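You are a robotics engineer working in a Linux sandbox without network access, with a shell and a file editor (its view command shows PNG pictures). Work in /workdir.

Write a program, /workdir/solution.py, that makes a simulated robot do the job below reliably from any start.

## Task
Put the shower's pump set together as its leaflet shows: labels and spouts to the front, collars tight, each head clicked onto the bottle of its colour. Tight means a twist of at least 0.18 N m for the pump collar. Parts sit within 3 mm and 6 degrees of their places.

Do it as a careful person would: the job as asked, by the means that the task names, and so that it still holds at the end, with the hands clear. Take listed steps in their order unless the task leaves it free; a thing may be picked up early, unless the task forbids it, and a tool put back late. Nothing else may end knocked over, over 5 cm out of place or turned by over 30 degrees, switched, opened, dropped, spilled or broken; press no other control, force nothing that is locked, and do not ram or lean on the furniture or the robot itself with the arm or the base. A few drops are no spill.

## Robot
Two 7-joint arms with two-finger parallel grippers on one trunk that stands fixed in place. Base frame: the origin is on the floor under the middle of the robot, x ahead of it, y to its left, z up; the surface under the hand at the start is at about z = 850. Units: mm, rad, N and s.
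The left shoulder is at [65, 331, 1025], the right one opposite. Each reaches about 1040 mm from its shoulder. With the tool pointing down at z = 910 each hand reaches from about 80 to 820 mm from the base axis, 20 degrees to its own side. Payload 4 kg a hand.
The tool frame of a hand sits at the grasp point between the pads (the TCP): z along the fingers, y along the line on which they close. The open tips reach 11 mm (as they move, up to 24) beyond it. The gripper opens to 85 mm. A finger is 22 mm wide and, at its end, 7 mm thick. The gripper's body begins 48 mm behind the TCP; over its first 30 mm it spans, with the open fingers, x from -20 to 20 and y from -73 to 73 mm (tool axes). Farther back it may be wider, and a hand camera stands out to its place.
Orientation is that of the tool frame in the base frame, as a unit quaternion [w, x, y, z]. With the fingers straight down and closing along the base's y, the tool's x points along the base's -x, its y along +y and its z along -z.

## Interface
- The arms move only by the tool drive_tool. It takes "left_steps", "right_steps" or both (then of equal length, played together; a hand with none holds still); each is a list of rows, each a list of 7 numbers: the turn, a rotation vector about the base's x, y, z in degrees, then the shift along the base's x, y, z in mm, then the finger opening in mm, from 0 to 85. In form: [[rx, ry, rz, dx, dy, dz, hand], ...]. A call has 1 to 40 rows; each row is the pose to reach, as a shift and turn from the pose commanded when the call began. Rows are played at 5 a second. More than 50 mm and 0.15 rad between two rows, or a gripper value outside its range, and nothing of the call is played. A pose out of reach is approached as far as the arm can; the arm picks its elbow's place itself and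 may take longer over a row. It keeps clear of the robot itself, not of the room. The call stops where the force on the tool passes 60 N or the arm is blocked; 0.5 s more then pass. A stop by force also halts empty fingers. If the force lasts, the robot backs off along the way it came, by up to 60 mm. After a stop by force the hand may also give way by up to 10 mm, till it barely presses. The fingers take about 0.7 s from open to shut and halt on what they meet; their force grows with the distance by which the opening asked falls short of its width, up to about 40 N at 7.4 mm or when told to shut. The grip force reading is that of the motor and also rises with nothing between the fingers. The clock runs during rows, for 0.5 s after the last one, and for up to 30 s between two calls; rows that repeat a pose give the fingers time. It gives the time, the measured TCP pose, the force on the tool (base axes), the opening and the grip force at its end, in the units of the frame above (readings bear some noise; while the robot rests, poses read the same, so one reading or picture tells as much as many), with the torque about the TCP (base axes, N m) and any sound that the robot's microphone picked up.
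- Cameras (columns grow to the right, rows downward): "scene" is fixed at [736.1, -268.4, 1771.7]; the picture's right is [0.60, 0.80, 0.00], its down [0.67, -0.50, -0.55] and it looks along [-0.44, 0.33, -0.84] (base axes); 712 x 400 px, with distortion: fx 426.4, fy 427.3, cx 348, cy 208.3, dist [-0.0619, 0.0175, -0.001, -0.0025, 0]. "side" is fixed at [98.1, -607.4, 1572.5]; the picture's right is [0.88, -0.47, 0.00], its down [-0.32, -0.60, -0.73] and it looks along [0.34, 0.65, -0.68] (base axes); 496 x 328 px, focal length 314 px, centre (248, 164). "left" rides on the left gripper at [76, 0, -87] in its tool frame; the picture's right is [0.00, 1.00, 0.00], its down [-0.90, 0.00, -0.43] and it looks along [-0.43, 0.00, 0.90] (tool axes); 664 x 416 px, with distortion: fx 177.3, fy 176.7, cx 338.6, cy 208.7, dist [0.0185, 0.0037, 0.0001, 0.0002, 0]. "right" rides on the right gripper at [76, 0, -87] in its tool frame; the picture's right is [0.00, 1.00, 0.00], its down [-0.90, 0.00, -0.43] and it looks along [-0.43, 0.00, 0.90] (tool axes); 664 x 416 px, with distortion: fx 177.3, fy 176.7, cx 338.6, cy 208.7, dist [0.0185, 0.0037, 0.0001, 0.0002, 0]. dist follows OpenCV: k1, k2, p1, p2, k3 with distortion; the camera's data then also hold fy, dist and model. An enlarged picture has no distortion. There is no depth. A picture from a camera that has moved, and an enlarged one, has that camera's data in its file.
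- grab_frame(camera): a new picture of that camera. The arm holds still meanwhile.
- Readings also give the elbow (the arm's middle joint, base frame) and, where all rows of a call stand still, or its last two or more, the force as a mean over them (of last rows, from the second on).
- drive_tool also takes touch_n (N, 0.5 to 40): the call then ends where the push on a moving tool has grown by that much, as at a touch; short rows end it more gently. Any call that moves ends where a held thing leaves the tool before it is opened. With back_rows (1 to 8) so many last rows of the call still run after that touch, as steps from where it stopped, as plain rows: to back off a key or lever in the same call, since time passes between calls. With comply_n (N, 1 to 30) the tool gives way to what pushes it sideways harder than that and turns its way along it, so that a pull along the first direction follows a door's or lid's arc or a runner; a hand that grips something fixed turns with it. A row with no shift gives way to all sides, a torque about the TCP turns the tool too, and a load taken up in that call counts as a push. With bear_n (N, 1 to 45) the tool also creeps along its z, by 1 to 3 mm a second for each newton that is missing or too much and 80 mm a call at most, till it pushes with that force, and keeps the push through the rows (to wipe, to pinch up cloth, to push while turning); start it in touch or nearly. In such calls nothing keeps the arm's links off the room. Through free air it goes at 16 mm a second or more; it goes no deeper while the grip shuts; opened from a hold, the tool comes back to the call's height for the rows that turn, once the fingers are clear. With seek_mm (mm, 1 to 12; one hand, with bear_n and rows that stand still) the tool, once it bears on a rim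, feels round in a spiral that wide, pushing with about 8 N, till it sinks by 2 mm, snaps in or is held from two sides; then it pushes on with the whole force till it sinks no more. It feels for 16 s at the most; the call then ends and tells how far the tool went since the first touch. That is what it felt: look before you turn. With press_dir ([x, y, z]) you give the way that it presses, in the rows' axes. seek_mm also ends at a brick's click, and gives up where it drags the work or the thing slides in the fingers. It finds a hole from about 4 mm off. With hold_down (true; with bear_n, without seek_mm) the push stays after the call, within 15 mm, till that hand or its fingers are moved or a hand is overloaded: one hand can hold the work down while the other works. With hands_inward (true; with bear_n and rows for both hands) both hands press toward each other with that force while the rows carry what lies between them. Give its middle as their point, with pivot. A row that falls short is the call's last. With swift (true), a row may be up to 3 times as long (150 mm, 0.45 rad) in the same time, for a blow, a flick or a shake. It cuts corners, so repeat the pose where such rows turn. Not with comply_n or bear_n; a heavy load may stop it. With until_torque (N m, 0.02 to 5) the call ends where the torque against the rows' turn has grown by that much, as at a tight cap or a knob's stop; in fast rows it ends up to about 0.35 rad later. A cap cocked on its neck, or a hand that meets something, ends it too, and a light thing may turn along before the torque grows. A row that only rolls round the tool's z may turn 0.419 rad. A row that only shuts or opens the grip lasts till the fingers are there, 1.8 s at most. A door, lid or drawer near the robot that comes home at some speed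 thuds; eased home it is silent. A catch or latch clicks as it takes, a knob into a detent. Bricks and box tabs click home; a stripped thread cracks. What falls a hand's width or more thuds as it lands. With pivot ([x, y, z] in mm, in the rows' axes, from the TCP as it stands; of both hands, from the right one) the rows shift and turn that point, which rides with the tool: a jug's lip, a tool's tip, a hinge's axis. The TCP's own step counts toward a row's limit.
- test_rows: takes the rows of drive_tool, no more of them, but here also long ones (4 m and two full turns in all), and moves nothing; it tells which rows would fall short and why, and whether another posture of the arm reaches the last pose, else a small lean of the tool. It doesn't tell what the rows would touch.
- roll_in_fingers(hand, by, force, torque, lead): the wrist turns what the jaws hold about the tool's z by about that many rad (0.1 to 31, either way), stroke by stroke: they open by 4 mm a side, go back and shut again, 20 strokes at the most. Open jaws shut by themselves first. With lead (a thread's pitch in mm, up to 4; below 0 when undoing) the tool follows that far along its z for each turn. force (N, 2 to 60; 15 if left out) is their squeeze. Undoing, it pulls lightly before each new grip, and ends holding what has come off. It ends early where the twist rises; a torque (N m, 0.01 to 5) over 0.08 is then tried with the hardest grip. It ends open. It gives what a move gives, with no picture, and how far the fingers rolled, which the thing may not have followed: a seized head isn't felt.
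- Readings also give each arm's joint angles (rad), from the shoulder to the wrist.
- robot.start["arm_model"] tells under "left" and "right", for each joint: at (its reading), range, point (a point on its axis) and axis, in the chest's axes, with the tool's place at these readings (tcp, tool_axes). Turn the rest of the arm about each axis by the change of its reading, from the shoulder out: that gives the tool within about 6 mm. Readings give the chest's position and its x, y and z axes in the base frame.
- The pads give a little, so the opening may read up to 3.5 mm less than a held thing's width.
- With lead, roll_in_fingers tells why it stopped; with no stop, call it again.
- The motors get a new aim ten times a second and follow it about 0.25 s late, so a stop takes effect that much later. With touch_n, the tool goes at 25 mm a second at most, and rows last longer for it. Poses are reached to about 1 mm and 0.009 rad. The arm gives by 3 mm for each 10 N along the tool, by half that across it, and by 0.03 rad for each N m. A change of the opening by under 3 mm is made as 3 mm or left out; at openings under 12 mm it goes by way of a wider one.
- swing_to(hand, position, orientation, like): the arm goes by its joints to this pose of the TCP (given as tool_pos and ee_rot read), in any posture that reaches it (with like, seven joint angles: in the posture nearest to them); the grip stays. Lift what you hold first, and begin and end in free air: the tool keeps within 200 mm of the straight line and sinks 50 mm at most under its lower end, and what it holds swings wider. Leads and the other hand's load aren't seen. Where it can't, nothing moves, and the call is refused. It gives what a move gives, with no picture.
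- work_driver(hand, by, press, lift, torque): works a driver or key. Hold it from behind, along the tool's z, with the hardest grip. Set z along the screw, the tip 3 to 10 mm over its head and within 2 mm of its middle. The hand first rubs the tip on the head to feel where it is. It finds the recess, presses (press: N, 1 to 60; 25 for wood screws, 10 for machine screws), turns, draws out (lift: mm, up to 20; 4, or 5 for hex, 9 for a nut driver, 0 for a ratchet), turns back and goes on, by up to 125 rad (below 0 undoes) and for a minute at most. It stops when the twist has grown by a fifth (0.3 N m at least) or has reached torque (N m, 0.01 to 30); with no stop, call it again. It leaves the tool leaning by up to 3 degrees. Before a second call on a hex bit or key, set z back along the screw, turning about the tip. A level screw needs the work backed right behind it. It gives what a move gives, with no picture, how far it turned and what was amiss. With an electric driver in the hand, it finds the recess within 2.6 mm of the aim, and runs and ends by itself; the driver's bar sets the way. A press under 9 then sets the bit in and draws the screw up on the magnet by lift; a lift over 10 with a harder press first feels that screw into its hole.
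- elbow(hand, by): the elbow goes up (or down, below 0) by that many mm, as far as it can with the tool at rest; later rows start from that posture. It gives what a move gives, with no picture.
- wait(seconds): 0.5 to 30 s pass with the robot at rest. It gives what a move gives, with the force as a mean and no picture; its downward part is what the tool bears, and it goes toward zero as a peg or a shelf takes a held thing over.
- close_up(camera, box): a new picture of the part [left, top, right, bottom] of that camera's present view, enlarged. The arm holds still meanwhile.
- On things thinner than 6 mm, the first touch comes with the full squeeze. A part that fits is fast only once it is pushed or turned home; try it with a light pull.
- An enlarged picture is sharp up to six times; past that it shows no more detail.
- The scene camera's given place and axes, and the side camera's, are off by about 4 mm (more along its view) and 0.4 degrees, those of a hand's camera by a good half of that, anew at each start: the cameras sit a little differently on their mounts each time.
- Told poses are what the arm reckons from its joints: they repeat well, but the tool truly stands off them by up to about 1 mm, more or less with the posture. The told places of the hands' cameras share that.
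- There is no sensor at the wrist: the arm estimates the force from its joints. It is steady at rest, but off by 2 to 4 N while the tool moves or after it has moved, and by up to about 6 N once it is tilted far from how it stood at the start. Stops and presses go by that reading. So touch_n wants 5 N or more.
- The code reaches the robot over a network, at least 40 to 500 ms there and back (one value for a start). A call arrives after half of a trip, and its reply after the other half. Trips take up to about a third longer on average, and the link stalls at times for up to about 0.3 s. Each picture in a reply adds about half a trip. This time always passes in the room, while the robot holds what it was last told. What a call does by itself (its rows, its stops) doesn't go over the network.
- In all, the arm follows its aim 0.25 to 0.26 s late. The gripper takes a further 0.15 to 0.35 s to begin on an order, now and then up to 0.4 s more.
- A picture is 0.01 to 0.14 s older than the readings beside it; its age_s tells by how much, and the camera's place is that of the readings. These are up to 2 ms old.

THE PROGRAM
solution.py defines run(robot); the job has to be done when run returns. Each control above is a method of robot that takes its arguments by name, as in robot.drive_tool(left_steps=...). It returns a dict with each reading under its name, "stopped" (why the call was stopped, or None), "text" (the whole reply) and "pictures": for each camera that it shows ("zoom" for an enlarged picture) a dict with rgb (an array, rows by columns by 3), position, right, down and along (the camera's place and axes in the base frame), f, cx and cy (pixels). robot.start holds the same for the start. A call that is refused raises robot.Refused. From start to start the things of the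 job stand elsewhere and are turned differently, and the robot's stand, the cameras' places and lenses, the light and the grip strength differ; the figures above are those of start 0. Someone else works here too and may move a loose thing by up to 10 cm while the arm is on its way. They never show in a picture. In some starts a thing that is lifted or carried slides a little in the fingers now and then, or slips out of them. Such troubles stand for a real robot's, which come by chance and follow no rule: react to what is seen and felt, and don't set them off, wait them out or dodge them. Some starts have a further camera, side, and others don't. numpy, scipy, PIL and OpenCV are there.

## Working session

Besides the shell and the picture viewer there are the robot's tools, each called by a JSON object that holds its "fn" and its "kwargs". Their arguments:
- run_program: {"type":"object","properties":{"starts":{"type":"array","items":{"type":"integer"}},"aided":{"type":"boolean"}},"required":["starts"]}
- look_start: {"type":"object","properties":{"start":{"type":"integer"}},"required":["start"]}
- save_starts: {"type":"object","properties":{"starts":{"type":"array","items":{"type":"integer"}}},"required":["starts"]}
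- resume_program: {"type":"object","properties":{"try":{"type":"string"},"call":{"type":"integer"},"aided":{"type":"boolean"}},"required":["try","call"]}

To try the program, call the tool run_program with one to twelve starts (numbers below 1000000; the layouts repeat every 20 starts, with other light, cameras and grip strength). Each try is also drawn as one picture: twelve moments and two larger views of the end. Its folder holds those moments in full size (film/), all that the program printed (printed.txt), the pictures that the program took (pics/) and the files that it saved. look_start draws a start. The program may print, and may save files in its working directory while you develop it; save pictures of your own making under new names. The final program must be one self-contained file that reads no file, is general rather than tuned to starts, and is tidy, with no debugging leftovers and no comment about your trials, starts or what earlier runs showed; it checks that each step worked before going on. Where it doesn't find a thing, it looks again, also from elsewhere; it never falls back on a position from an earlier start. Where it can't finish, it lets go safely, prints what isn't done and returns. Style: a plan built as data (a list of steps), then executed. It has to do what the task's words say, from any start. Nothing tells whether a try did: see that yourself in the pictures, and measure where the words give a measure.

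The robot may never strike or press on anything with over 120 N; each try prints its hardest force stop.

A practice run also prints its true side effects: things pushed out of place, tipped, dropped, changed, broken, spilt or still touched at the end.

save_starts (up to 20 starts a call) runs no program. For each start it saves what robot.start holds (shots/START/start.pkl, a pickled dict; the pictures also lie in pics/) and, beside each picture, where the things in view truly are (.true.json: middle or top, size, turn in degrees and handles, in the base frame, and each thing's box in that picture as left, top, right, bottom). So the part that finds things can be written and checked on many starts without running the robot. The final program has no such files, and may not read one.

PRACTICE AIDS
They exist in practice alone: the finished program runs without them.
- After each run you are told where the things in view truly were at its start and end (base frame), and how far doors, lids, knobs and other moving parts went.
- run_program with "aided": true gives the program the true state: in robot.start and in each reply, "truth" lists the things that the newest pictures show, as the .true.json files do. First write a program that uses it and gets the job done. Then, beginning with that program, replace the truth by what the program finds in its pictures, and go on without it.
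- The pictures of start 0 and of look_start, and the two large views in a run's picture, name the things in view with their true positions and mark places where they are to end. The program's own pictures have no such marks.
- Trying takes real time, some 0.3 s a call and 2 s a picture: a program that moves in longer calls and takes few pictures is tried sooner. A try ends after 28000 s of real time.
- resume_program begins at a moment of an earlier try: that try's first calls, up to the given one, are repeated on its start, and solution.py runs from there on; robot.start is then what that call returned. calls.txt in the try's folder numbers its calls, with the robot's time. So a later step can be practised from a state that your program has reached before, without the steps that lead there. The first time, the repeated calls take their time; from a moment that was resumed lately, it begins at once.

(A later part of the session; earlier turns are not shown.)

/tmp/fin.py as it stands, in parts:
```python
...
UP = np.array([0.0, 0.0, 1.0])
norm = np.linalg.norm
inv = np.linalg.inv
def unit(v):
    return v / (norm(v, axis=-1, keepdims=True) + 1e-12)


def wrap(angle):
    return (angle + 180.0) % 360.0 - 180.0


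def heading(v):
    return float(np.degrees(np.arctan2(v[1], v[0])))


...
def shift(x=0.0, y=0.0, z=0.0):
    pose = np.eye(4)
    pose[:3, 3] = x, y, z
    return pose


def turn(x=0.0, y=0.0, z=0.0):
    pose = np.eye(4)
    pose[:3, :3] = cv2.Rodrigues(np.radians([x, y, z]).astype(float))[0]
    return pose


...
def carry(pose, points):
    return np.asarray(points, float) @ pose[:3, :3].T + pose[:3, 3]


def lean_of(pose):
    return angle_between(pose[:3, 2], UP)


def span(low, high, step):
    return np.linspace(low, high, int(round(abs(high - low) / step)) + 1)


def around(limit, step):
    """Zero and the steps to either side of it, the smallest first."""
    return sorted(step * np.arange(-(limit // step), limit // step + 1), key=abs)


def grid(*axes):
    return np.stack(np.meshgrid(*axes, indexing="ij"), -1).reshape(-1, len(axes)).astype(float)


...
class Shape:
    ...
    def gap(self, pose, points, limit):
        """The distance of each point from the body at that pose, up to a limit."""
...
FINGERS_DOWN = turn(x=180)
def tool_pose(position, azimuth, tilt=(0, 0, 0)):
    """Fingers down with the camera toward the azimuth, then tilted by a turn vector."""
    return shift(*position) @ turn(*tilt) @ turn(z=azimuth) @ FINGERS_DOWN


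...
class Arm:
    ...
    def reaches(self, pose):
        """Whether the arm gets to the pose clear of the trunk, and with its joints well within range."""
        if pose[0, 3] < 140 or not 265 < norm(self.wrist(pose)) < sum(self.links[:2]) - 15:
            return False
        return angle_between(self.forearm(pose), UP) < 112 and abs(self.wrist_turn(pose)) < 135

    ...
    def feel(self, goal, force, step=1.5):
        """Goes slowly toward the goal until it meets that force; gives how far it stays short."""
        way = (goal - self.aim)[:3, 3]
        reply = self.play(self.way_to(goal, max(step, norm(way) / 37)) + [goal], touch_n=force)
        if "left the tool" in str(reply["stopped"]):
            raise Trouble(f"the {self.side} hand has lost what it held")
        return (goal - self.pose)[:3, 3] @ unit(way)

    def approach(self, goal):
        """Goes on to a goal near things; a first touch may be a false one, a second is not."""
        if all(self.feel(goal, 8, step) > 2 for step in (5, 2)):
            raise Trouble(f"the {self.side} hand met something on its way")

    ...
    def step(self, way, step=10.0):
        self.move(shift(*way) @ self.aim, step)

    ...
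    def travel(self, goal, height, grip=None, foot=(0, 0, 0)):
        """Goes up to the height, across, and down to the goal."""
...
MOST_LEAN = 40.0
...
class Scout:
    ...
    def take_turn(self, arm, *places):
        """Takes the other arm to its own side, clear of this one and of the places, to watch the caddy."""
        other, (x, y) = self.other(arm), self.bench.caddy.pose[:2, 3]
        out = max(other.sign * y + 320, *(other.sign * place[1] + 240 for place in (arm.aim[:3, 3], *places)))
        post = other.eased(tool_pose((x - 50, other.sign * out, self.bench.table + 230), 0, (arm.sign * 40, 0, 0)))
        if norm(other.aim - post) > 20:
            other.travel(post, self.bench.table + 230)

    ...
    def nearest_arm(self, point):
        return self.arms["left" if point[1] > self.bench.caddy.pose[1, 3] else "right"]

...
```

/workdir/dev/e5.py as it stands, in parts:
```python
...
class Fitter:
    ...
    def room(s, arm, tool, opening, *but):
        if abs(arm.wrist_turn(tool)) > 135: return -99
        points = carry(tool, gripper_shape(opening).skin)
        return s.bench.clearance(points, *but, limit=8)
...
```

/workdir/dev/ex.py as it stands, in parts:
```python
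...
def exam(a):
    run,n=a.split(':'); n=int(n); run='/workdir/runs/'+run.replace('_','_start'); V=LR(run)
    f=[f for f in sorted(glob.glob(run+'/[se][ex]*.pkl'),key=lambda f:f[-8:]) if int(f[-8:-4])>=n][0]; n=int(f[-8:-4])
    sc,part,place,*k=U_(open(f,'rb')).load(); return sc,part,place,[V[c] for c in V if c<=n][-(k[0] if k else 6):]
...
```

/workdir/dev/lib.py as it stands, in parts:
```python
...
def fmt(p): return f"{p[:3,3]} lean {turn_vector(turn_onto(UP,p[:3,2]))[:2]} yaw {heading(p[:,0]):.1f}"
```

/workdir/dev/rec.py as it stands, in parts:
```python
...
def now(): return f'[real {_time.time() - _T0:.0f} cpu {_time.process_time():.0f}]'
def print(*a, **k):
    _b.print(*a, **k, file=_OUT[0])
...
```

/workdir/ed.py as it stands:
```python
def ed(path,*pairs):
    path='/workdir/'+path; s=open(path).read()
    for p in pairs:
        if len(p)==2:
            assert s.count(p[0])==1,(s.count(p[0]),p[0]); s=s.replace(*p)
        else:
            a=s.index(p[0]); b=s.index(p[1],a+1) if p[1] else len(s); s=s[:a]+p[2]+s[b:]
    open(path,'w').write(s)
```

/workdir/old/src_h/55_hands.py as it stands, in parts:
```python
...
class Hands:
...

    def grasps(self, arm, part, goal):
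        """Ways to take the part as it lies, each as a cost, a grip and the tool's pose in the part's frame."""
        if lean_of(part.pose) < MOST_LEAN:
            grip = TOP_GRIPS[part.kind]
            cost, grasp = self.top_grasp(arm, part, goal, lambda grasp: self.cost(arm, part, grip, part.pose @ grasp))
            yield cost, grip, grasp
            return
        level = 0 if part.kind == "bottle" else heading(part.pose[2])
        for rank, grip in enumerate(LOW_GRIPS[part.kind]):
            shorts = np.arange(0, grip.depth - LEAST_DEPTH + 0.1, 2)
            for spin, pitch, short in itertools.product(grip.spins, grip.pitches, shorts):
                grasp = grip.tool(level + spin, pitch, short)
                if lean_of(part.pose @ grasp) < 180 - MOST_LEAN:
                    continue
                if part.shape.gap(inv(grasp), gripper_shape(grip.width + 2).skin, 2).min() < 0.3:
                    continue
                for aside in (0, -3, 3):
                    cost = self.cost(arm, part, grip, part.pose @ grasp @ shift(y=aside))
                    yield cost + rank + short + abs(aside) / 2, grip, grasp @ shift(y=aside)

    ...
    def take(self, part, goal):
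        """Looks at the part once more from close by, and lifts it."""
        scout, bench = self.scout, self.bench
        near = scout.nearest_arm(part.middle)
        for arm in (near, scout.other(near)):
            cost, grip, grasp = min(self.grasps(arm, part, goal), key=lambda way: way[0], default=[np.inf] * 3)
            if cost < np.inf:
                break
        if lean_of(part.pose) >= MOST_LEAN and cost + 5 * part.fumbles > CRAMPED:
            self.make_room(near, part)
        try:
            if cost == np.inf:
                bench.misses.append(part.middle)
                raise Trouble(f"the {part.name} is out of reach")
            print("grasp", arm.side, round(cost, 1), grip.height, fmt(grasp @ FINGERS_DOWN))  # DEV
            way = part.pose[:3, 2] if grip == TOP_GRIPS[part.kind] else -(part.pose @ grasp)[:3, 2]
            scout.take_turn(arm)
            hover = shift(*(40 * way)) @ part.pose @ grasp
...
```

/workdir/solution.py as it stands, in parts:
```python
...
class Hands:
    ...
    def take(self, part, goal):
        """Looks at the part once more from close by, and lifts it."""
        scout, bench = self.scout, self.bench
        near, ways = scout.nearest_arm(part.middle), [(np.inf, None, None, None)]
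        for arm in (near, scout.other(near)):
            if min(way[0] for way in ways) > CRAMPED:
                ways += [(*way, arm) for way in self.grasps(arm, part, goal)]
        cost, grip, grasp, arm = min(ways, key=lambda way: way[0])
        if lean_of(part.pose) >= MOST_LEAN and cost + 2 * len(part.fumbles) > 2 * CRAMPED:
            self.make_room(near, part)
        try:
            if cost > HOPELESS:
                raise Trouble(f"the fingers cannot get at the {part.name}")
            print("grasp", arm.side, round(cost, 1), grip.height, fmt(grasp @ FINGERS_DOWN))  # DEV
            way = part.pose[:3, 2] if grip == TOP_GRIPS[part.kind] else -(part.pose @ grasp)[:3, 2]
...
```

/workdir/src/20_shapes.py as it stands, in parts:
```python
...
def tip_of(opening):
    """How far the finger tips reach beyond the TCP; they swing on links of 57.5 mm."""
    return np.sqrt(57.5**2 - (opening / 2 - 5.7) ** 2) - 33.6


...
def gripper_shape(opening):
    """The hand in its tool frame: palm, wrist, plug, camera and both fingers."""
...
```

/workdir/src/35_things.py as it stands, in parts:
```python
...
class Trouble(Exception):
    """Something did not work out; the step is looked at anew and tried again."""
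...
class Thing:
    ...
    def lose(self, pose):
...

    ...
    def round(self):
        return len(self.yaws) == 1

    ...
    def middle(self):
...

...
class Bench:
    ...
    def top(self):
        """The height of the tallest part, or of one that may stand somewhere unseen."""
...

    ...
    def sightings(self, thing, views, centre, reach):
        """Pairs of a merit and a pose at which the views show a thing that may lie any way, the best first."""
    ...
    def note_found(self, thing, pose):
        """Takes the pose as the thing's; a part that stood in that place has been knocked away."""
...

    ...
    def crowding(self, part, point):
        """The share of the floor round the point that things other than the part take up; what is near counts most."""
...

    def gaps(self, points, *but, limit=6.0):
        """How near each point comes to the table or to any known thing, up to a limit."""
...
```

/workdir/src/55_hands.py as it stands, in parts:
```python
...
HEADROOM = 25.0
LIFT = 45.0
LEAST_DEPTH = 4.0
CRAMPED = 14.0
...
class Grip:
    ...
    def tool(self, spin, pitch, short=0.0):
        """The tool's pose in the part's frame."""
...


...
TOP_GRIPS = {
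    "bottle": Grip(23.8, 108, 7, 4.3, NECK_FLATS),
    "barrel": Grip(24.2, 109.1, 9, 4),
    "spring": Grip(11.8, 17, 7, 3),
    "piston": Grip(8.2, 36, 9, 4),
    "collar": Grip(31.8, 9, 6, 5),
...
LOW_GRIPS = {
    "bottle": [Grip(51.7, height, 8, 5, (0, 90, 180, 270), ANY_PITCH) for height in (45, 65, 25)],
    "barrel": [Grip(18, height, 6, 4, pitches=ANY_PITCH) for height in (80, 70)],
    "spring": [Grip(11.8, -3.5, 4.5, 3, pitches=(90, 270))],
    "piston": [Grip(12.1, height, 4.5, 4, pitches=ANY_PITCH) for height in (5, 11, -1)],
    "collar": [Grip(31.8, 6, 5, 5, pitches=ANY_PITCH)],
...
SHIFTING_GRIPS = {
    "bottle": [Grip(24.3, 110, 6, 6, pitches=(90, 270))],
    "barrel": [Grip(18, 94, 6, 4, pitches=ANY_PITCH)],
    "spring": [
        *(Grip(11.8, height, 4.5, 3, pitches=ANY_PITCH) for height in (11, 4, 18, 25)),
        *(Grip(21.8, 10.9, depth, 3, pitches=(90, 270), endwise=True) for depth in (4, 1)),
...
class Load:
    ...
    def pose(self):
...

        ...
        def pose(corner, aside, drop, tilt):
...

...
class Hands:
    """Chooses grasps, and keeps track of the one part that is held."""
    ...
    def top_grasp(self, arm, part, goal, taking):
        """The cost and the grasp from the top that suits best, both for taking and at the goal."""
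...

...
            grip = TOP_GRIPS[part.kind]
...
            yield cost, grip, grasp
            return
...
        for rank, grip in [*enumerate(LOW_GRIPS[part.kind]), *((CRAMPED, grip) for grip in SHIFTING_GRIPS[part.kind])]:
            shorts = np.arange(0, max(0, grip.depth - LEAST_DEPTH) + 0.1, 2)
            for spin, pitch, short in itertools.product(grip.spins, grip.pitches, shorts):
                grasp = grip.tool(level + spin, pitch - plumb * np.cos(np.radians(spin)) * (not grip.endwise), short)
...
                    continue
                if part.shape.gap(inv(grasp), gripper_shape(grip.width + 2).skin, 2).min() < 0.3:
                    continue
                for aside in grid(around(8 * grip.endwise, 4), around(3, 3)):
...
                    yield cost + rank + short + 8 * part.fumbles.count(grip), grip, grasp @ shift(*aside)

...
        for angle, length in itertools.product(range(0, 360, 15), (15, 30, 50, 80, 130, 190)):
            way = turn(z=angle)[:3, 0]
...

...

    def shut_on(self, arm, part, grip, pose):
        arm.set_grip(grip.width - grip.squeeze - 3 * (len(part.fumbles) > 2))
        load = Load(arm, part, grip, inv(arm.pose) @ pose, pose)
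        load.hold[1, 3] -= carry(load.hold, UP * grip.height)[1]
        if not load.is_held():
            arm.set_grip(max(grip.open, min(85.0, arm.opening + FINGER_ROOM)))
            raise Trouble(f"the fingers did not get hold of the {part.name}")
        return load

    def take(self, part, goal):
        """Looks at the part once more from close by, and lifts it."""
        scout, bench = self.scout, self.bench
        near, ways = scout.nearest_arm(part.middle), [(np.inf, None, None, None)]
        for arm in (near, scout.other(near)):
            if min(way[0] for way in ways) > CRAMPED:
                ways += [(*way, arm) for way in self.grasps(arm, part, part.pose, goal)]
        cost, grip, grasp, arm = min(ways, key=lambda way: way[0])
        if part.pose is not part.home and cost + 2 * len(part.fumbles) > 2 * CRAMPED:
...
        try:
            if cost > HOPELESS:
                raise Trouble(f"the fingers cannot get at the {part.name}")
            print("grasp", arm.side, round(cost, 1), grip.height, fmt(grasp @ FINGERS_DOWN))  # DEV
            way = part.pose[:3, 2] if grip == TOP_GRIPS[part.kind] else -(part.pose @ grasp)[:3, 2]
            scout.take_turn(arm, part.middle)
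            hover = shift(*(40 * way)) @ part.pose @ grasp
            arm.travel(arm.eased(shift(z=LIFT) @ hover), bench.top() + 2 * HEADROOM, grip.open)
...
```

```bash
cd /workdir; python - <<'E'
from ed import ed
ed('src/55_hands.py',
('''    def grasps(self, arm, part, goal):''','''    def shut_on(''','''    def grasps(self, arm, part, pose, goal):
        """Ways to take the part at that pose, each as a cost, a grip and the tool's pose in the part's frame."""
        if lean_of(pose) < MOST_LEAN:
            grip = TOP_GRIPS[part.kind]
            cost, grasp = self.top_grasp(arm, part, goal, lambda grasp: self.cost(arm, part, grip, pose @ grasp))
            yield cost, grip, grasp
            return
        level = 0 if part.kind == "bottle" else heading(pose[2])
        plumb = (lean_of(pose) + 7.5) % 15 - 7.5
        for rank, grip in [*enumerate(LOW_GRIPS[part.kind]), *((CRAMPED, grip) for grip in SHIFTING_GRIPS[part.kind])]:
            shorts = np.arange(0, max(0, grip.depth - LEAST_DEPTH) + 0.1, 2)
            for spin, pitch, short in itertools.product(grip.spins, grip.pitches, shorts):
                grasp = grip.tool(level + spin, pitch - plumb * np.cos(np.radians(spin)) * (not grip.endwise), short)
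                if lean_of(pose @ grasp) < 180 - MOST_LEAN:
                    continue
                if part.shape.gap(inv(grasp), gripper_shape(grip.width + 2).skin, 2).min() < 0.3:
                    continue
                for aside in grid(around(8 * grip.endwise, 4), around(3, 3)):
                    cost = self.cost(arm, part, grip, pose @ grasp @ shift(*aside)) + abs(aside) @ (0.2, 0.5)
                    yield cost + rank + short + 8 * part.fumbles.count(grip), grip, grasp @ shift(*aside)

    def pushes(self, part):
        """Shifts that would take the part toward free room, but not toward the table's edge, the best first."""
        bench, skin, options = self.bench, carry(part.pose, part.shape.skin), []
        for angle, length in itertools.product(range(0, 360, 15), (15, 30, 50, 80, 130, 190)):
            way = turn(z=angle)[:3, 0]
            end, path = part.middle + length * way, skin + UP + span(5, length, 5)[:, None, None] * way
            if way[0] > -0.1 or end[0] > bench.trays["left"].middle[0] - 65:
                if bench.gaps(np.vstack(path), part).min() > -0.5:
                    options.append((100 * bench.crowding(part, end) + length * (1.5 - way[0]) / 40, length * way))
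        return [push for _, push in sorted(options, key=lambda option: option[0])]

    def stroke(self, arm, part, push):
        """The start and the end of a stroke by which the shut fingers give the part that shift, if there is room."""
        skin, fingers, way = carry(part.pose, part.shape.skin), gripper_shape(0).skin, unit(push)
        frame = shift(*part.middle[:2], skin[:, 2].min()) @ turn(z=heading(push))
        (along, across, above), options = carry(inv(frame), skin).T, []
        for aside, height, twist in grid(around(part.shape.reach, 4), span(1.5, 19, 4.3), (0, 90)):
            if np.any((abs(across - aside) < 4 + twist / 20) & (above > height + 2.5)):
                tip = carry(frame, (along[abs(across - aside) < 16].min() - 14, aside, height + tip_of(0)))
                start = tool_pose(tip, wrap(2 * (heading(push) + twist)) / 2)
                options.append((abs(aside) + height / 2 + twist / 20, start))
        steps = span(0, norm(push) + 5, 5)[:, None, None] * way
        for _, start in sorted(options, key=lambda option: option[0]):
            end, hand = shift(*steps[-1, 0]) @ start, carry(start, fingers)
            paths = (hand[hand[:, 2] < start[2, 3]], np.vstack(hand + steps))
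            if all(self.bench.gaps(path, part).min() > 1 for path in paths) and arm.reaches(start) and arm.reaches(end):
                return start, end
        return None

    def make_room(self, arm, part, goal):
        """Pushes a part that the fingers cannot get round to where they best can, if there is a way."""
        options = []
        for push in self.pushes(part):
            if stroke := self.stroke(arm, part, push):
                ways = self.grasps(arm, part, shift(*push) @ part.pose, goal)
                options.append((min((way[0] for way in ways), default=np.inf) + len(options) / 4, stroke))
                if options[-1][0] < CRAMPED or len(options) > 15:
                    break
        if not options:
            return
        _, (start, end) = min(options, key=lambda option: option[0])
        print("sweep", fmt(start @ FINGERS_DOWN), (end - start)[:2, 3], [round(o[0]) for o in options if o[0] < 1e9], now())  # DEV
        part.lose(part.pose)
        part.fumbles.clear()
        self.scout.take_turn(arm, start[:3, 3], end[:3, 3])
        arm.travel(shift(z=40) @ start, self.bench.top() + 2 * HEADROOM, 0)
        arm.approach(start)
        arm.feel(end, 8)
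        arm.step(LIFT * UP)
        raise Trouble(f"the {part.name} had to be pushed clear first")

'''),
('self.grasps(arm, part, goal)]','self.grasps(arm, part, part.pose, goal)]'),
('self.make_room(near, part)','self.make_room(near, part, goal)'))
E
cat > dev/g3.py <<'E'
from ex import *
import lib,builtins
lib.print=lambda *a:a[0]=='sweep' and builtins.print(*a[2:],end='')
lib.fmt=lambda *a:''; lib.now=lambda:''
def no(*a): raise Trouble()
for a in sys.argv[1:]:
    sc,part,place,views=exam(a); B=sc.bench; part.fumbles=[]; m,pose=B.sightings(part,views,place,part.shape.reach+15)[0]; B.note_found(part,pose); H=Hands(sc); sc.take_turn=no; goal=B.caddy.pose@shift(z=150)
    t=time.time(); W=list(H.grasps(sc.nearest_arm(place),part,pose,goal)); c,g,G=min(W,key=lambda w:w[0])
    print(a,part.name,carry(inv(B.caddy.pose),part.middle).round(),'cost',round(c,1),g.width,g.height,'hand lean',round(180-lean_of(pose@G),1),end=' ')
    if c>28:
        t=time.time()
        with contextlib.suppress(Trouble): H.make_room(sc.nearest_arm(place),part,goal)
        print(f' {time.time()-t:.0f}s',end='')
    print(flush=True)
E
cd dev; timeout 560 python g3.py 041_127:858 041_132:1279 041_132:1246 041_123:643 041_137:486 041_137:520 041_132:675
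```

```text
041_127:858 piston [-51. -17.  23.] cost 42.6 12.1 5 hand lean 30.0  1s
041_132:1279 green head [  7. -37.  27.] cost 46.6 22 -5 hand lean 0.0 [10.   17.32] [44]  4s
041_132:1246 green head [ 12. -44.  26.] cost 48.4 22 -5 hand lean 15.0 [10.   17.32] [23, 26]  5s
041_123:643 barrel [59. 86.  8.] cost 35.0 18 80 hand lean 15.0 [17.5  30.31] [5]  2s
041_137:486 piston [-107.   85.    6.] cost 42.8 12.1 11 hand lean 30.0 [-42.5  -73.61] [21, 41, 19, 44, 7]  15s
041_137:520 piston [-97.  91.   6.] cost 40.7 12.1 5 hand lean 30.0 [-53.13  14.24] [18, 19, 22, 43, 45]  22s
041_132:675 piston [172. -33.   5.] cost 39.8 12.1 5 hand lean 15.0 [10.   17.32] [6]  2s
```

```bash
cd /workdir; cp -r src old/src_i; rm -f dev/resume.json; cat build.sh; ./build.sh; python -c "import solution"; grep -n "resume" dev/rec.py | cut -c1-200
```

```text
#!/bin/bash
cd /workdir; cat src/*.py $1 dev/rec.py > solution.py && python -c "import solution"
55:            s.src, s.n = _json.load(open('/workdir/dev/resume.json')); s.start = s._fill(_pickle.load(open(f'/workdir/runs/{s.src}/log.pkl', 'rb'))[0][2])
```

```bash
cd /workdir; sed -n 50,58p dev/rec.py | cut -c1-200
```

```text
    return st
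class _Rec:
    def __init__(s, robot):
        s._r = robot; s.start = robot.start; s.Refused = robot.Refused; s.src = None
        if robot.start['t'] > 0.5:
            s.src, s.n = _json.load(open('/workdir/dev/resume.json')); s.start = s._fill(_pickle.load(open(f'/workdir/runs/{s.src}/log.pkl', 'rb'))[0][2])
        s.log = [('start', {}, s._strip(s.start))]
    def _fill(s, r):
        q = dict(r); q['pictures'] = {a: dict(b, rgb=cv2.imdecode(b['png'], 1)) for a, b in r.get('pictures', {}).items()}; return q
```

{"fn": "run_program", "kwargs": {"starts": [80,81,82,83,84,85,86,87,88,89,90,91]}}

```text
start 80: the program ran to its end; ended at 1550 s after 616 calls; force stops 0; side effects: none; picture: runs/042_start80/film.png
truly, at the start (base frame, mm): shower caddy base middle [408.0, 68.0, 872.0], turned -96.0 degrees; pump barrel middle [350.0, 302.0, 910.0], turned -89.0 degrees; pump spring middle [404.0, -328.0, 866.0], turned 162.0 degrees; pump piston middle [361.0, -289.0, 877.0], turned -56.0 degrees; empty shampoo bottle middle [431.0, 394.0, 912.0], turned -89.0 degrees; pump barrel middle [349.0, 365.0, 910.0], turned -89.0 degrees; pump spring middle [261.0, -326.0, 866.0], turned -31.0 degrees; pump piston middle [276.0, -167.0, 877.0], turned 28.0 degrees; empty conditioner bottle middle [430.0, 480.0, 912.0], turned -89.0 degrees; pump barrel middle [350.0, 427.0, 910.0], turned -89.0 degrees; pump spring middle [295.0, -106.0, 866.0], turned 29.0 degrees; pump piston middle [215.0, -104.0, 872.0], turned 8.0 degrees; empty body wash bottle middle [432.0, 308.0, 912.0], turned -89.0 degrees; refill funnel middle [286.0, 191.0, 878.0], turned 48.0 degrees; bottle brush middle [271.0, 412.0, 908.0], turned -89.0 degrees; pump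 collar middle [364.0, -120.0, 865.0], turned -90.0 degrees
truly, at the end (base frame, mm): shower caddy base middle [408.0, 69.0, 872.0], turned -96.0 degrees; pump barrel middle [425.0, -9.0, 929.0], turned -85.0 degrees; pump spring middle [441.0, 143.0, 957.0], turned -149.0 degrees; pump piston middle [440.0, 143.0, 989.0], turned -64.0 degrees; empty shampoo bottle middle [440.0, 142.0, 925.0], turned -95.0 degrees; pump barrel middle [433.0, 66.0, 929.0], turned -92.0 degrees; pump spring middle [434.0, 67.0, 957.0], turned -26.0 degrees; pump piston middle [433.0, 66.0, 989.0], turned 55.0 degrees; empty conditioner bottle middle [433.0, 66.0, 925.0], turned -96.0 degrees; pump barrel middle [441.0, 142.0, 929.0], turned -98.0 degrees; pump spring middle [426.0, -9.0, 957.0], turned 17.0 degrees; pump piston middle [425.0, -9.0, 989.0], turned 8.0 degrees; empty body wash bottle middle [425.0, -9.0, 925.0], turned -95.0 degrees; refill funnel middle [378.0, 112.0, 896.0], turned 46.0 degrees; bottle brush middle [371.0, 27.0, 921.0], turned -172.0 degrees; pump collar middle [440.0, 142.0, 981.0], turned 73.0 degrees
#205 Could not yet insert the spring of the orange bottle: the spring is no longer where it was.

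start 81: the program did not end by itself; ended at 147 s after 79 calls; force stops 0; side effects: none; picture: runs/042_start81/film.png
truly, at the start (base frame, mm): shower caddy base middle [370.0, 72.0, 872.0], turned -90.0 degrees; pump barrel middle [351.0, 249.0, 910.0], turned -90.0 degrees; pump spring middle [235.0, -147.0, 866.0], turned 173.0 degrees; pump piston middle [217.0, -202.0, 872.0], turned -136.0 degrees; empty shampoo bottle middle [432.0, 340.0, 912.0], turned -90.0 degrees; pump barrel middle [350.0, 311.0, 910.0], turned -90.0 degrees; pump spring middle [320.0, -243.0, 866.0], turned 66.0 degrees; pump piston middle [270.0, -328.0, 877.0], turned 138.0 degrees; empty conditioner bottle middle [432.0, 426.0, 912.0], turned -90.0 degrees; pump barrel middle [351.0, 374.0, 910.0], turned -90.0 degrees; pump spring middle [430.0, -400.0, 861.0], turned -158.0 degrees; pump piston middle [318.0, -347.0, 877.0], turned 26.0 degrees; empty body wash bottle middle [415.0, 255.0, 912.0], turned -164.0 degrees; refill funnel middle [237.0, 146.0, 878.0], turned -36.0 degrees; bottle brush middle [272.0, 360.0, 908.0], turned -90.0 degrees; pump collar middle [364.0, -170.0, 865.0], turned -90.0 degrees
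truly, at the end (base frame, mm): shower caddy base middle [370.0, 72.0, 872.0], turned -90.0 degrees; pump barrel middle [351.0, 249.0, 910.0], turned -90.0 degrees; pump spring middle [235.0, -147.0, 866.0], turned 173.0 degrees; pump piston middle [217.0, -202.0, 872.0], turned -136.0 degrees; empty shampoo bottle middle [394.0, 149.0, 925.0], turned -90.0 degrees; pump barrel middle [350.0, 311.0, 910.0], turned -90.0 degrees; pump spring middle [320.0, -243.0, 866.0], turned 66.0 degrees; pump piston middle [270.0, -328.0, 877.0], turned 138.0 degrees; empty conditioner bottle middle [432.0, 426.0, 912.0], turned -90.0 degrees; pump barrel middle [351.0, 374.0, 910.0], turned -90.0 degrees; pump spring middle [430.0, -400.0, 861.0], turned -158.0 degrees; pump piston middle [318.0, -347.0, 877.0], turned 26.0 degrees; empty body wash bottle middle [415.0, 255.0, 912.0], turned -164.0 degrees; refill funnel middle [237.0, 146.0, 878.0], turned -36.0 degrees; bottle brush middle [272.0, 360.0, 908.0], turned -90.0 degrees; pump collar middle [364.0, -170.0, 865.0], turned -90.0 degrees

start 82: the program ran to its end; ended at 1219 s after 549 calls; force stops 0; side effects: none; picture: runs/042_start82/film.png
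truly, at the start (base frame, mm): shower caddy base middle [352.0, -48.0, 872.0], turned -18.0 degrees; pump barrel middle [351.0, 197.0, 910.0], turned -89.0 degrees; pump spring middle [313.0, -287.0, 866.0], turned 2.0 degrees; pump piston middle [216.0, -206.0, 872.0], turned -102.0 degrees; empty shampoo bottle middle [430.0, 290.0, 912.0], turned -89.0 degrees; pump barrel middle [349.0, 261.0, 910.0], turned -89.0 degrees; pump spring middle [264.0, -377.0, 866.0], turned 172.0 degrees; pump piston middle [318.0, -405.0, 877.0], turned 153.0 degrees; empty conditioner bottle middle [429.0, 376.0, 912.0], turned -89.0 degrees; pump barrel middle [349.0, 323.0, 910.0], turned -89.0 degrees; pump spring middle [264.0, -287.0, 866.0], turned 82.0 degrees; pump piston middle [406.0, -425.0, 877.0], turned 78.0 degrees; empty body wash bottle middle [432.0, 204.0, 912.0], turned -89.0 degrees; refill funnel middle [210.0, 298.0, 878.0], turned -69.0 degrees; bottle brush middle [270.0, 307.0, 908.0], turned -89.0 degrees; pump collar middle [364.0, -220.0, 865.0], turned -90.0 degrees
truly, at the end (base frame, mm): shower caddy base middle [352.0, -48.0, 872.0], turned -18.0 degrees; pump barrel middle [431.0, -49.0, 929.0], turned -89.0 degrees; pump spring middle [360.0, -25.0, 957.0], turned 26.0 degrees; pump piston middle [431.0, -49.0, 990.0], turned -102.0 degrees; empty shampoo bottle middle [287.0, -1.0, 925.0], turned -17.0 degrees; pump barrel middle [287.0, -1.0, 929.0], turned -86.0 degrees; pump spring middle [287.0, 0.0, 957.0], turned 165.0 degrees; pump piston middle [287.0, 0.0, 989.0], turned 155.0 degrees; empty conditioner bottle middle [359.0, -25.0, 925.0], turned -18.0 degrees; pump barrel middle [359.0, -25.0, 929.0], turned -84.0 degrees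; pump spring middle [431.0, -49.0, 957.0], turned 100.0 degrees; pump piston middle [360.0, -25.0, 990.0], turned 87.0 degrees; empty body wash bottle middle [431.0, -48.0, 925.0], turned -18.0 degrees; refill funnel middle [304.0, -67.0, 896.0], turned -166.0 degrees; bottle brush middle [384.0, -94.0, 921.0], turned -92.0 degrees; pump collar middle [359.0, -25.0, 981.0], turned 72.0 degrees

start 83: the program ran to its end; ended at 1460 s after 562 calls; force stops 0; side effects: none; picture: runs/042_start83/film.png
truly, at the start (base frame, mm): shower caddy base middle [447.0, 134.0, 872.0], turned -18.0 degrees; pump barrel middle [451.0, 299.0, 910.0], turned -90.0 degrees; pump spring middle [319.0, -79.0, 861.0], turned 146.0 degrees; pump piston middle [374.0, -208.0, 877.0], turned -23.0 degrees; empty shampoo bottle middle [532.0, 390.0, 912.0], turned -90.0 degrees; pump barrel middle [450.0, 361.0, 910.0], turned -90.0 degrees; pump spring middle [585.0, -182.0, 861.0], turned 23.0 degrees; pump piston middle [401.0, -70.0, 872.0], turned -150.0 degrees; empty conditioner bottle middle [532.0, 476.0, 912.0], turned -90.0 degrees; pump barrel middle [451.0, 424.0, 910.0], turned -90.0 degrees; pump spring middle [389.0, -291.0, 866.0], turned 51.0 degrees; pump piston middle [469.0, -311.0, 877.0], turned 33.0 degrees; empty body wash bottle middle [532.0, 304.0, 912.0], turned -90.0 degrees; refill funnel middle [320.0, 370.0, 878.0], turned -114.0 degrees; bottle brush middle [372.0, 410.0, 908.0], turned -90.0 degrees; pump collar middle [464.0, -120.0, 865.0], turned -90.0 degrees
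truly, at the end (base frame, mm): shower caddy base middle [447.0, 134.0, 872.0], turned -18.0 degrees; pump barrel middle [527.0, 133.0, 929.0], turned -93.0 degrees; pump spring middle [527.0, 133.0, 957.0], turned 142.0 degrees; pump piston middle [455.0, 156.0, 990.0], turned -22.0 degrees; empty shampoo bottle middle [382.0, 180.0, 925.0], turned -17.0 degrees; pump barrel middle [382.0, 180.0, 929.0], turned -90.0 degrees; pump spring middle [455.0, 157.0, 957.0], turned 14.0 degrees; pump piston middle [527.0, 133.0, 990.0], turned -147.0 degrees; empty conditioner bottle middle [455.0, 156.0, 925.0], turned -17.0 degrees; pump barrel middle [455.0, 157.0, 929.0], turned -88.0 degrees; pump spring middle [383.0, 180.0, 957.0], turned 31.0 degrees; pump piston middle [382.0, 180.0, 990.0], turned 30.0 degrees; empty body wash bottle middle [527.0, 133.0, 925.0], turned -17.0 degrees; refill funnel middle [398.0, 114.0, 896.0], turned -24.0 degrees; bottle brush middle [480.0, 87.0, 921.0], turned -94.0 degrees; pump collar middle [382.0, 180.0, 981.0], turned 75.0 degrees

start 84: the program ran to its end; ended at 1517 s after 604 calls; force stops 0; side effects: none; picture: runs/042_start84/film.png
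truly, at the start (base frame, mm): shower caddy base middle [396.0, -57.0, 872.0], turned -45.0 degrees; pump barrel middle [401.0, 149.0, 910.0], turned -90.0 degrees; pump spring middle [534.0, -338.0, 861.0], turned 41.0 degrees; pump piston middle [314.0, -438.0, 877.0], turned -62.0 degrees; empty shampoo bottle middle [482.0, 240.0, 912.0], turned -90.0 degrees; pump barrel middle [400.0, 212.0, 910.0], turned -90.0 degrees; pump spring middle [456.0, -222.0, 861.0], turned 137.0 degrees; pump piston middle [346.0, -249.0, 877.0], turned -141.0 degrees; empty conditioner bottle middle [482.0, 326.0, 912.0], turned -90.0 degrees; pump barrel middle [401.0, 274.0, 910.0], turned -90.0 degrees; pump spring middle [506.0, -448.0, 866.0], turned -99.0 degrees; pump piston middle [369.0, -425.0, 877.0], turned -55.0 degrees; empty body wash bottle middle [482.0, 154.0, 912.0], turned -90.0 degrees; refill funnel middle [283.0, 163.0, 883.0], turned -15.0 degrees; bottle brush middle [322.0, 260.0, 908.0], turned -90.0 degrees; pump collar middle [413.0, -255.0, 865.0], turned 31.0 degrees
truly, at the end (base frame, mm): shower caddy base middle [396.0, -57.0, 872.0], turned -45.0 degrees; pump barrel middle [413.0, -40.0, 929.0], turned -85.0 degrees; pump spring middle [413.0, -40.0, 957.0], turned 52.0 degrees; pump piston middle [413.0, -40.0, 989.0], turned -64.0 degrees; empty shampoo bottle middle [360.0, 14.0, 925.0], turned -44.0 degrees; pump barrel middle [360.0, 14.0, 929.0], turned -89.0 degrees; pump spring middle [467.0, -94.0, 957.0], turned 138.0 degrees; pump piston middle [467.0, -94.0, 990.0], turned -141.0 degrees; empty conditioner bottle middle [413.0, -40.0, 925.0], turned -45.0 degrees; pump barrel middle [467.0, -94.0, 929.0], turned -82.0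 degrees; pump spring middle [360.0, 13.0, 957.0], turned -114.0 degrees; pump piston middle [360.0, 14.0, 989.0], turned -57.0 degrees; empty body wash bottle middle [467.0, -95.0, 925.0], turned -44.0 degrees; refill funnel middle [344.0, -53.0, 896.0], turned 24.0 degrees; bottle brush middle [404.0, -113.0, 921.0], turned -114.0 degrees; pump collar middle [467.0, -95.0, 981.0], turned -68.0 degrees
#496 Could not yet insert the blue head of the blue bottle: the blue head is no longer where it was.

start 85: the program ran to its end; ended at 1293 s after 621 calls; force stops 0; side effects: none; picture: runs/042_start85/film.png
truly, at the start (base frame, mm): shower caddy base middle [454.0, 54.0, 872.0], turned -106.0 degrees; pump barrel middle [453.0, 255.0, 910.0], turned -88.0 degrees; pump spring middle [334.0, -310.0, 866.0], turned -126.0 degrees; pump piston middle [419.0, -121.0, 872.0], turned 53.0 degrees; empty shampoo bottle middle [531.0, 349.0, 912.0], turned -88.0 degrees; pump barrel middle [450.0, 319.0, 910.0], turned -88.0 degrees; pump spring middle [376.0, -306.0, 866.0], turned 25.0 degrees; pump piston middle [584.0, -193.0, 872.0], turned -53.0 degrees; empty conditioner bottle middle [528.0, 435.0, 912.0], turned -88.0 degrees; pump barrel middle [449.0, 380.0, 910.0], turned -88.0 degrees; pump spring middle [394.0, -256.0, 866.0], turned -165.0 degrees; pump piston middle [468.0, -396.0, 872.0], turned 176.0 degrees; empty body wash bottle middle [534.0, 263.0, 912.0], turned -88.0 degrees; refill funnel middle [315.0, 68.0, 878.0], turned -31.0 degrees; bottle brush middle [371.0, 363.0, 908.0], turned -88.0 degrees; pump collar middle [464.0, -170.0, 865.0], turned -90.0 degrees
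truly, at the end (base frame, mm): shower caddy base middle [454.0, 54.0, 872.0], turned -106.0 degrees; pump barrel middle [456.0, -25.0, 929.0], turned -85.0 degrees; pump spring middle [477.0, 48.0, 957.0], turned -140.0 degrees; pump piston middle [477.0, 48.0, 989.0], turned 50.0 degrees; empty shampoo bottle middle [498.0, 120.0, 925.0], turned -106.0 degrees; pump barrel middle [499.0, 120.0, 929.0], turned -95.0 degrees; pump spring middle [456.0, -25.0, 957.0], turned -2.0 degrees; pump piston middle [499.0, 120.0, 990.0], turned -87.0 degrees; empty conditioner bottle middle [477.0, 48.0, 925.0], turned -105.0 degrees; pump barrel middle [477.0, 48.0, 929.0], turned -74.0 degrees; pump spring middle [499.0, 120.0, 957.0], turned 169.0 degrees; pump piston middle [456.0, -24.0, 989.0], turned 173.0 degrees; empty body wash bottle middle [456.0, -25.0, 925.0], turned -106.0 degrees; refill funnel middle [431.0, 102.0, 896.0], turned -23.0 degrees; bottle brush middle [409.0, 20.0, 921.0], turned -172.0 degrees; pump collar middle [477.0, 48.0, 981.0], turned 34.0 degrees
#213 Could not yet insert the spring of the orange bottle: the fingers did not get hold of the spring.

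start 86: the program ran to its end; ended at 1428 s after 574 calls; force stops 0; side effects: none; picture: runs/042_start86/film.png
truly, at the start (base frame, mm): shower caddy base middle [396.0, -24.0, 872.0], turned -161.0 degrees; pump barrel middle [401.0, 149.0, 910.0], turned -90.0 degrees; pump spring middle [307.0, -306.0, 866.0], turned -179.0 degrees; pump piston middle [332.0, -474.0, 877.0], turned 83.0 degrees; empty shampoo bottle middle [482.0, 240.0, 912.0], turned -90.0 degrees; pump barrel middle [400.0, 212.0, 910.0], turned -90.0 degrees; pump spring middle [369.0, -221.0, 861.0], turned 21.0 degrees; pump piston middle [437.0, -454.0, 877.0], turned -104.0 degrees; empty conditioner bottle middle [467.0, 321.0, 912.0], turned -31.0 degrees; pump barrel middle [401.0, 275.0, 910.0], turned -90.0 degrees; pump spring middle [490.0, -386.0, 866.0], turned -140.0 degrees; pump piston middle [285.0, -471.0, 877.0], turned -66.0 degrees; empty body wash bottle middle [482.0, 154.0, 912.0], turned -90.0 degrees; refill funnel middle [321.0, 146.0, 883.0], turned -52.0 degrees; bottle brush middle [322.0, 260.0, 908.0], turned -90.0 degrees; pump collar middle [414.0, -270.0, 865.0], turned -90.0 degrees
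truly, at the end (base frame, mm): shower caddy base middle [396.0, -24.0, 872.0], turned -161.0 degrees; pump barrel middle [404.0, -46.0, 929.0], turned -88.0 degrees; pump spring middle [333.0, -71.0, 957.0], turned -168.0 degrees; pump piston middle [404.0, -46.0, 990.0], turned 82.0 degrees; empty shampoo bottle middle [476.0, -22.0, 925.0], turned -162.0 degrees; pump barrel middle [477.0, -22.0, 929.0], turned -90.0 degrees; pump spring middle [404.0, -46.0, 957.0], turned -13.0 degrees; pump piston middle [477.0, -22.0, 990.0], turned -99.0 degrees; empty conditioner bottle middle [404.0, -47.0, 925.0], turned -161.0 degrees; pump barrel middle [332.0, -71.0, 929.0], turned -86.0 degrees; pump spring middle [477.0, -22.0, 957.0], turned -62.0 degrees; pump piston middle [332.0, -71.0, 990.0], turned -59.0 degrees; empty body wash bottle middle [332.0, -71.0, 925.0], turned -160.0 degrees; refill funnel middle [423.0, 21.0, 896.0], turned -112.0 degrees; bottle brush middle [343.0, -6.0, 921.0], turned -47.0 degrees; pump collar middle [476.0, -22.0, 981.0], turned 77.0 degrees

start 87: the program ran to its end; ended at 1497 s after 612 calls; force stops 0; side effects: none; picture: runs/042_start87/film.png
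truly, at the start (base frame, mm): shower caddy base middle [375.0, 54.0, 872.0], turned 56.0 degrees; pump barrel middle [351.0, 249.0, 910.0], turned -90.0 degrees; pump spring middle [301.0, -256.0, 866.0], turned -90.0 degrees; pump piston middle [271.0, -322.0, 877.0], turned 28.0 degrees; empty shampoo bottle middle [432.0, 340.0, 912.0], turned -90.0 degrees; pump barrel middle [350.0, 311.0, 910.0], turned -90.0 degrees; pump spring middle [327.0, -120.0, 861.0], turned 87.0 degrees; pump piston middle [277.0, -388.0, 877.0], turned 143.0 degrees; empty conditioner bottle middle [432.0, 426.0, 912.0], turned -90.0 degrees; pump barrel middle [351.0, 374.0, 910.0], turned -90.0 degrees; pump spring middle [277.0, -226.0, 866.0], turned 129.0 degrees; pump piston middle [292.0, -352.0, 877.0], turned -48.0 degrees; empty body wash bottle middle [432.0, 254.0, 912.0], turned -90.0 degrees; refill funnel middle [206.0, 202.0, 878.0], turned -48.0 degrees; bottle brush middle [272.0, 360.0, 908.0], turned -90.0 degrees; pump collar middle [361.0, -180.0, 865.0], turned -88.0 degrees
truly, at the end (base frame, mm): shower caddy base middle [375.0, 54.0, 872.0], turned 56.0 degrees; pump barrel middle [397.0, 131.0, 929.0], turned -88.0 degrees; pump spring middle [314.0, 5.0, 957.0], turned 178.0 degrees; pump piston middle [397.0, 131.0, 990.0], turned 29.0 degrees; empty shampoo bottle middle [313.0, 5.0, 925.0], turned 56.0 degrees; pump barrel middle [313.0, 5.0, 929.0], turned -88.0 degrees; pump spring middle [397.0, 132.0, 957.0], turned 174.0 degrees; pump piston middle [355.0, 68.0, 990.0], turned 145.0 degrees; empty conditioner bottle middle [355.0, 68.0, 925.0], turned 58.0 degrees; pump barrel middle [355.0, 68.0, 929.0], turned -84.0 degrees; pump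 spring middle [355.0, 69.0, 957.0], turned 50.0 degrees; pump piston middle [313.0, 5.0, 989.0], turned -49.0 degrees; empty body wash bottle middle [397.0, 131.0, 925.0], turned 57.0 degrees; refill funnel middle [381.0, 3.0, 896.0], turned -71.0 degrees; bottle brush middle [428.0, 73.0, 921.0], turned -6.0 degrees; pump collar middle [313.0, 5.0, 981.0], turned 73.0 degrees
#221 Could not yet insert the spring of the green bottle: the spring is no longer where it was.

start 88: the program ran to its end; ended at 1473 s after 584 calls; force stops 0; side effects: none; picture: runs/042_start88/film.png
truly, at the start (base frame, mm): shower caddy base middle [378.0, -8.0, 872.0], turned 162.0 degrees; pump barrel middle [401.0, 199.0, 910.0], turned -90.0 degrees; pump spring middle [503.0, -405.0, 866.0], turned 161.0 degrees; pump piston middle [379.0, -398.0, 877.0], turned 42.0 degrees; empty shampoo bottle middle [482.0, 290.0, 912.0], turned -90.0 degrees; pump barrel middle [400.0, 261.0, 910.0], turned -90.0 degrees; pump spring middle [293.0, -364.0, 866.0], turned -59.0 degrees; pump piston middle [379.0, -269.0, 877.0], turned 83.0 degrees; empty conditioner bottle middle [482.0, 376.0, 912.0], turned -90.0 degrees; pump barrel middle [401.0, 325.0, 910.0], turned -90.0 degrees; pump spring middle [533.0, -257.0, 861.0], turned 78.0 degrees; pump piston middle [335.0, -285.0, 877.0], turned -44.0 degrees; empty body wash bottle middle [482.0, 204.0, 912.0], turned -90.0 degrees; refill funnel middle [304.0, 193.0, 883.0], turned 0.0 degrees; bottle brush middle [322.0, 310.0, 908.0], turned -90.0 degrees; pump collar middle [414.0, -220.0, 865.0], turned -90.0 degrees
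truly, at the end (base frame, mm): shower caddy base middle [378.0, -8.0, 872.0], turned 162.0 degrees; pump barrel middle [370.0, -32.0, 929.0], turned -91.0 degrees; pump spring middle [370.0, -32.0, 957.0], turned -167.0 degrees; pump piston middle [443.0, -54.0, 989.0], turned 37.0 degrees; empty shampoo bottle middle [443.0, -55.0, 925.0], turned 162.0 degrees; pump barrel middle [443.0, -55.0, 929.0], turned -84.0 degrees; pump spring middle [443.0, -54.0, 957.0], turned -60.0 degrees; pump piston middle [370.0, -32.0, 990.0], turned 79.0 degrees; empty conditioner bottle middle [371.0, -31.0, 925.0], turned 162.0 degrees; pump barrel middle [298.0, -7.0, 929.0], turned -97.0 degrees; pump spring middle [298.0, -8.0, 957.0], turned 71.0 degrees; pump piston middle [298.0, -7.0, 989.0], turned -50.0 degrees; empty body wash bottle middle [298.0, -7.0, 925.0], turned 163.0 degrees; refill funnel middle [426.0, 11.0, 896.0], turned -98.0 degrees; bottle brush middle [346.0, 37.0, 921.0], turned -88.0 degrees; pump collar middle [371.0, -31.0, 981.0], turned 68.0 degrees

start 89: the program did not end by itself; ended at 163 s after 74 calls; force stops 0; side effects: none; picture: runs/042_start89/film.png
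truly, at the start (base frame, mm): shower caddy base middle [381.0, -3.0, 872.0], turned 78.0 degrees; pump barrel middle [351.0, 199.0, 910.0], turned -90.0 degrees; pump spring middle [243.0, -181.0, 861.0], turned 167.0 degrees; pump piston middle [322.0, -389.0, 877.0], turned 67.0 degrees; empty shampoo bottle middle [439.0, 303.0, 912.0], turned 99.0 degrees; pump barrel middle [350.0, 261.0, 910.0], turned -90.0 degrees; pump spring middle [287.0, -346.0, 866.0], turned -35.0 degrees; pump piston middle [216.0, -350.0, 872.0], turned -1.0 degrees; empty conditioner bottle middle [432.0, 376.0, 912.0], turned -90.0 degrees; pump barrel middle [351.0, 324.0, 910.0], turned -90.0 degrees; pump spring middle [461.0, -427.0, 866.0], turned 161.0 degrees; pump piston middle [296.0, -401.0, 877.0], turned -171.0 degrees; empty body wash bottle middle [432.0, 204.0, 912.0], turned -90.0 degrees; refill funnel middle [205.0, 194.0, 878.0], turned -83.0 degrees; bottle brush middle [272.0, 310.0, 908.0], turned -90.0 degrees; pump collar middle [369.0, -243.0, 865.0], turned -88.0 degrees
truly, at the end (base frame, mm): shower caddy base middle [381.0, -3.0, 872.0], turned 78.0 degrees; pump barrel middle [351.0, 199.0, 910.0], turned -90.0 degrees; pump spring middle [243.0, -181.0, 861.0], turned 167.0 degrees; pump piston middle [322.0, -389.0, 877.0], turned 67.0 degrees; empty shampoo bottle middle [342.0, -73.0, 925.0], turned 78.0 degrees; pump barrel middle [350.0, 262.0, 910.0], turned -90.0 degrees; pump spring middle [287.0, -346.0, 866.0], turned -35.0 degrees; pump piston middle [216.0, -350.0, 872.0], turned -1.0 degrees; empty conditioner bottle middle [432.0, 376.0, 912.0], turned -90.0 degrees; pump barrel middle [351.0, 324.0, 910.0], turned -90.0 degrees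; pump spring middle [461.0, -427.0, 866.0], turned 161.0 degrees; pump piston middle [296.0, -401.0, 877.0], turned -171.0 degrees; empty body wash bottle middle [432.0, 204.0, 912.0], turned -90.0 degrees; refill funnel middle [205.0, 194.0, 878.0], turned -83.0 degrees; bottle brush middle [272.0, 310.0, 908.0], turned -90.0 degrees; pump collar middle [369.0, -243.0, 865.0], turned -88.0 degrees

start 90: the program ran to its end; ended at 1892 s after 775 calls; force stops 0; side effects: none; picture: runs/042_start90/film.png
truly, at the start (base frame, mm): shower caddy base middle [416.0, -26.0, 872.0], turned 168.0 degrees; pump barrel middle [401.0, 149.0, 910.0], turned -90.0 degrees; pump spring middle [335.0, -295.0, 866.0], turned -72.0 degrees; pump piston middle [333.0, -473.0, 877.0], turned 50.0 degrees; empty shampoo bottle middle [471.0, 225.0, 912.0], turned -109.0 degrees; pump barrel middle [400.0, 212.0, 910.0], turned -90.0 degrees; pump spring middle [288.0, -385.0, 866.0], turned -56.0 degrees; pump piston middle [292.0, -319.0, 877.0], turned 45.0 degrees; empty conditioner bottle middle [482.0, 326.0, 912.0], turned -90.0 degrees; pump barrel middle [401.0, 275.0, 910.0], turned -90.0 degrees; pump spring middle [533.0, -316.0, 861.0], turned -61.0 degrees; pump piston middle [368.0, -436.0, 877.0], turned -141.0 degrees; empty body wash bottle middle [482.0, 154.0, 912.0], turned -90.0 degrees; refill funnel middle [255.0, 184.0, 878.0], turned -23.0 degrees; bottle brush middle [322.0, 260.0, 908.0], turned -90.0 degrees; pump collar middle [414.0, -270.0, 865.0], turned -90.0 degrees
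truly, at the end (base frame, mm): shower caddy base middle [416.0, -26.0, 872.0], turned 168.0 degrees; pump barrel middle [411.0, -50.0, 929.0], turned -92.0 degrees; pump spring middle [486.0, -64.0, 957.0], turned -45.0 degrees; pump piston middle [411.0, -50.0, 990.0], turned 35.0 degrees; empty shampoo bottle middle [486.0, -64.0, 925.0], turned 169.0 degrees; pump barrel middle [486.0, -64.0, 929.0], turned -90.0 degrees; pump spring middle [412.0, -50.0, 957.0], turned -96.0 degrees; pump piston middle [338.0, -34.0, 989.0], turned 43.0 degrees; empty conditioner bottle middle [411.0, -50.0, 925.0], turned 170.0 degrees; pump barrel middle [338.0, -34.0, 929.0], turned -113.0 degrees; pump spring middle [337.0, -35.0, 957.0], turned 98.0 degrees; pump piston middle [486.0, -64.0, 990.0], turned -136.0 degrees; empty body wash bottle middle [337.0, -34.0, 925.0], turned 168.0 degrees; refill funnel middle [462.0, -1.0, 896.0], turned -126.0 degrees; bottle brush middle [379.0, 16.0, 921.0], turned -91.0 degrees; pump collar middle [486.0, -64.0, 981.0], turned 78.0 degrees
#65 Could not yet insert the orange bottle: the left arm was stopped: stopped in row 5 (left hand): the held thing left the tool; the commanded pose is now the measured one.
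#115 Could not yet insert the green bottle: the left arm was stopped: stopped in row 6 (left hand): the held thing left the tool; the commanded pose is now the measured one.
#308 Could not yet insert the spring of the blue bottle: the right arm was stopped: stopped in row 9 (right hand): the held thing left the tool; the commanded pose is now the 
#378 Could not yet insert the spring of the blue bottle: the spring cannot be passed to the other hand.
#707 Could not yet insert the brush: the left arm was stopped: stopped in row 5 (left hand): the held thing left the tool; the commanded pose is now the measured one.

start 91: the program ran to its end; ended at 1326 s after 569 calls; force stops 0; side effects: none; picture: runs/042_start91/film.png
truly, at the start (base frame, mm): shower caddy base middle [401.0, 51.0, 872.0], turned 162.0 degrees; pump barrel middle [401.0, 299.0, 910.0], turned -90.0 degrees; pump spring middle [397.0, -331.0, 866.0], turned 39.0 degrees; pump piston middle [442.0, -297.0, 877.0], turned -27.0 degrees; empty shampoo bottle middle [469.0, 384.0, 912.0], turned -63.0 degrees; pump barrel middle [400.0, 361.0, 910.0], turned -90.0 degrees; pump spring middle [523.0, -73.0, 861.0], turned -98.0 degrees; pump piston middle [267.0, -71.0, 872.0], turned 59.0 degrees; empty conditioner bottle middle [482.0, 476.0, 912.0], turned -90.0 degrees; pump barrel middle [401.0, 424.0, 910.0], turned -90.0 degrees; pump spring middle [315.0, -326.0, 866.0], turned 128.0 degrees; pump piston middle [333.0, -129.0, 877.0], turned -110.0 degrees; empty body wash bottle middle [482.0, 304.0, 912.0], turned -90.0 degrees; refill funnel middle [367.0, 199.0, 878.0], turned -133.0 degrees; bottle brush middle [322.0, 410.0, 908.0], turned -90.0 degrees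; pump collar middle [423.0, -120.0, 865.0], turned -90.0 degrees
truly, at the end (base frame, mm): shower caddy base middle [401.0, 51.0, 872.0], turned 162.0 degrees; pump barrel middle [322.0, 52.0, 929.0], turned -87.0 degrees; pump spring middle [467.0, 4.0, 957.0], turned 62.0 degrees; pump piston middle [393.0, 29.0, 990.0], turned -25.0 degrees; empty shampoo bottle middle [466.0, 4.0, 925.0], turned 163.0 degrees; pump barrel middle [466.0, 4.0, 929.0], turned -91.0 degrees; pump spring middle [323.0, 52.0, 957.0], turned -118.0 degrees; pump piston middle [466.0, 5.0, 989.0], turned 61.0 degrees; empty conditioner bottle middle [393.0, 28.0, 925.0], turned 161.0 degrees; pump barrel middle [393.0, 29.0, 929.0], turned -88.0 degrees; pump piston middle [322.0, 52.0, 990.0], turned -114.0 degrees; empty body wash bottle middle [322.0, 52.0, 925.0], turned 162.0 degrees; refill funnel middle [450.0, 70.0, 896.0], turned 126.0 degrees; bottle brush middle [369.0, 97.0, 921.0], turned -91.0 degrees; pump collar middle [466.0, 4.0, 981.0], turned 53.0 degrees; orange pump head middle [470.0, 18.0, 1012.0], turned 162.0 degrees
```

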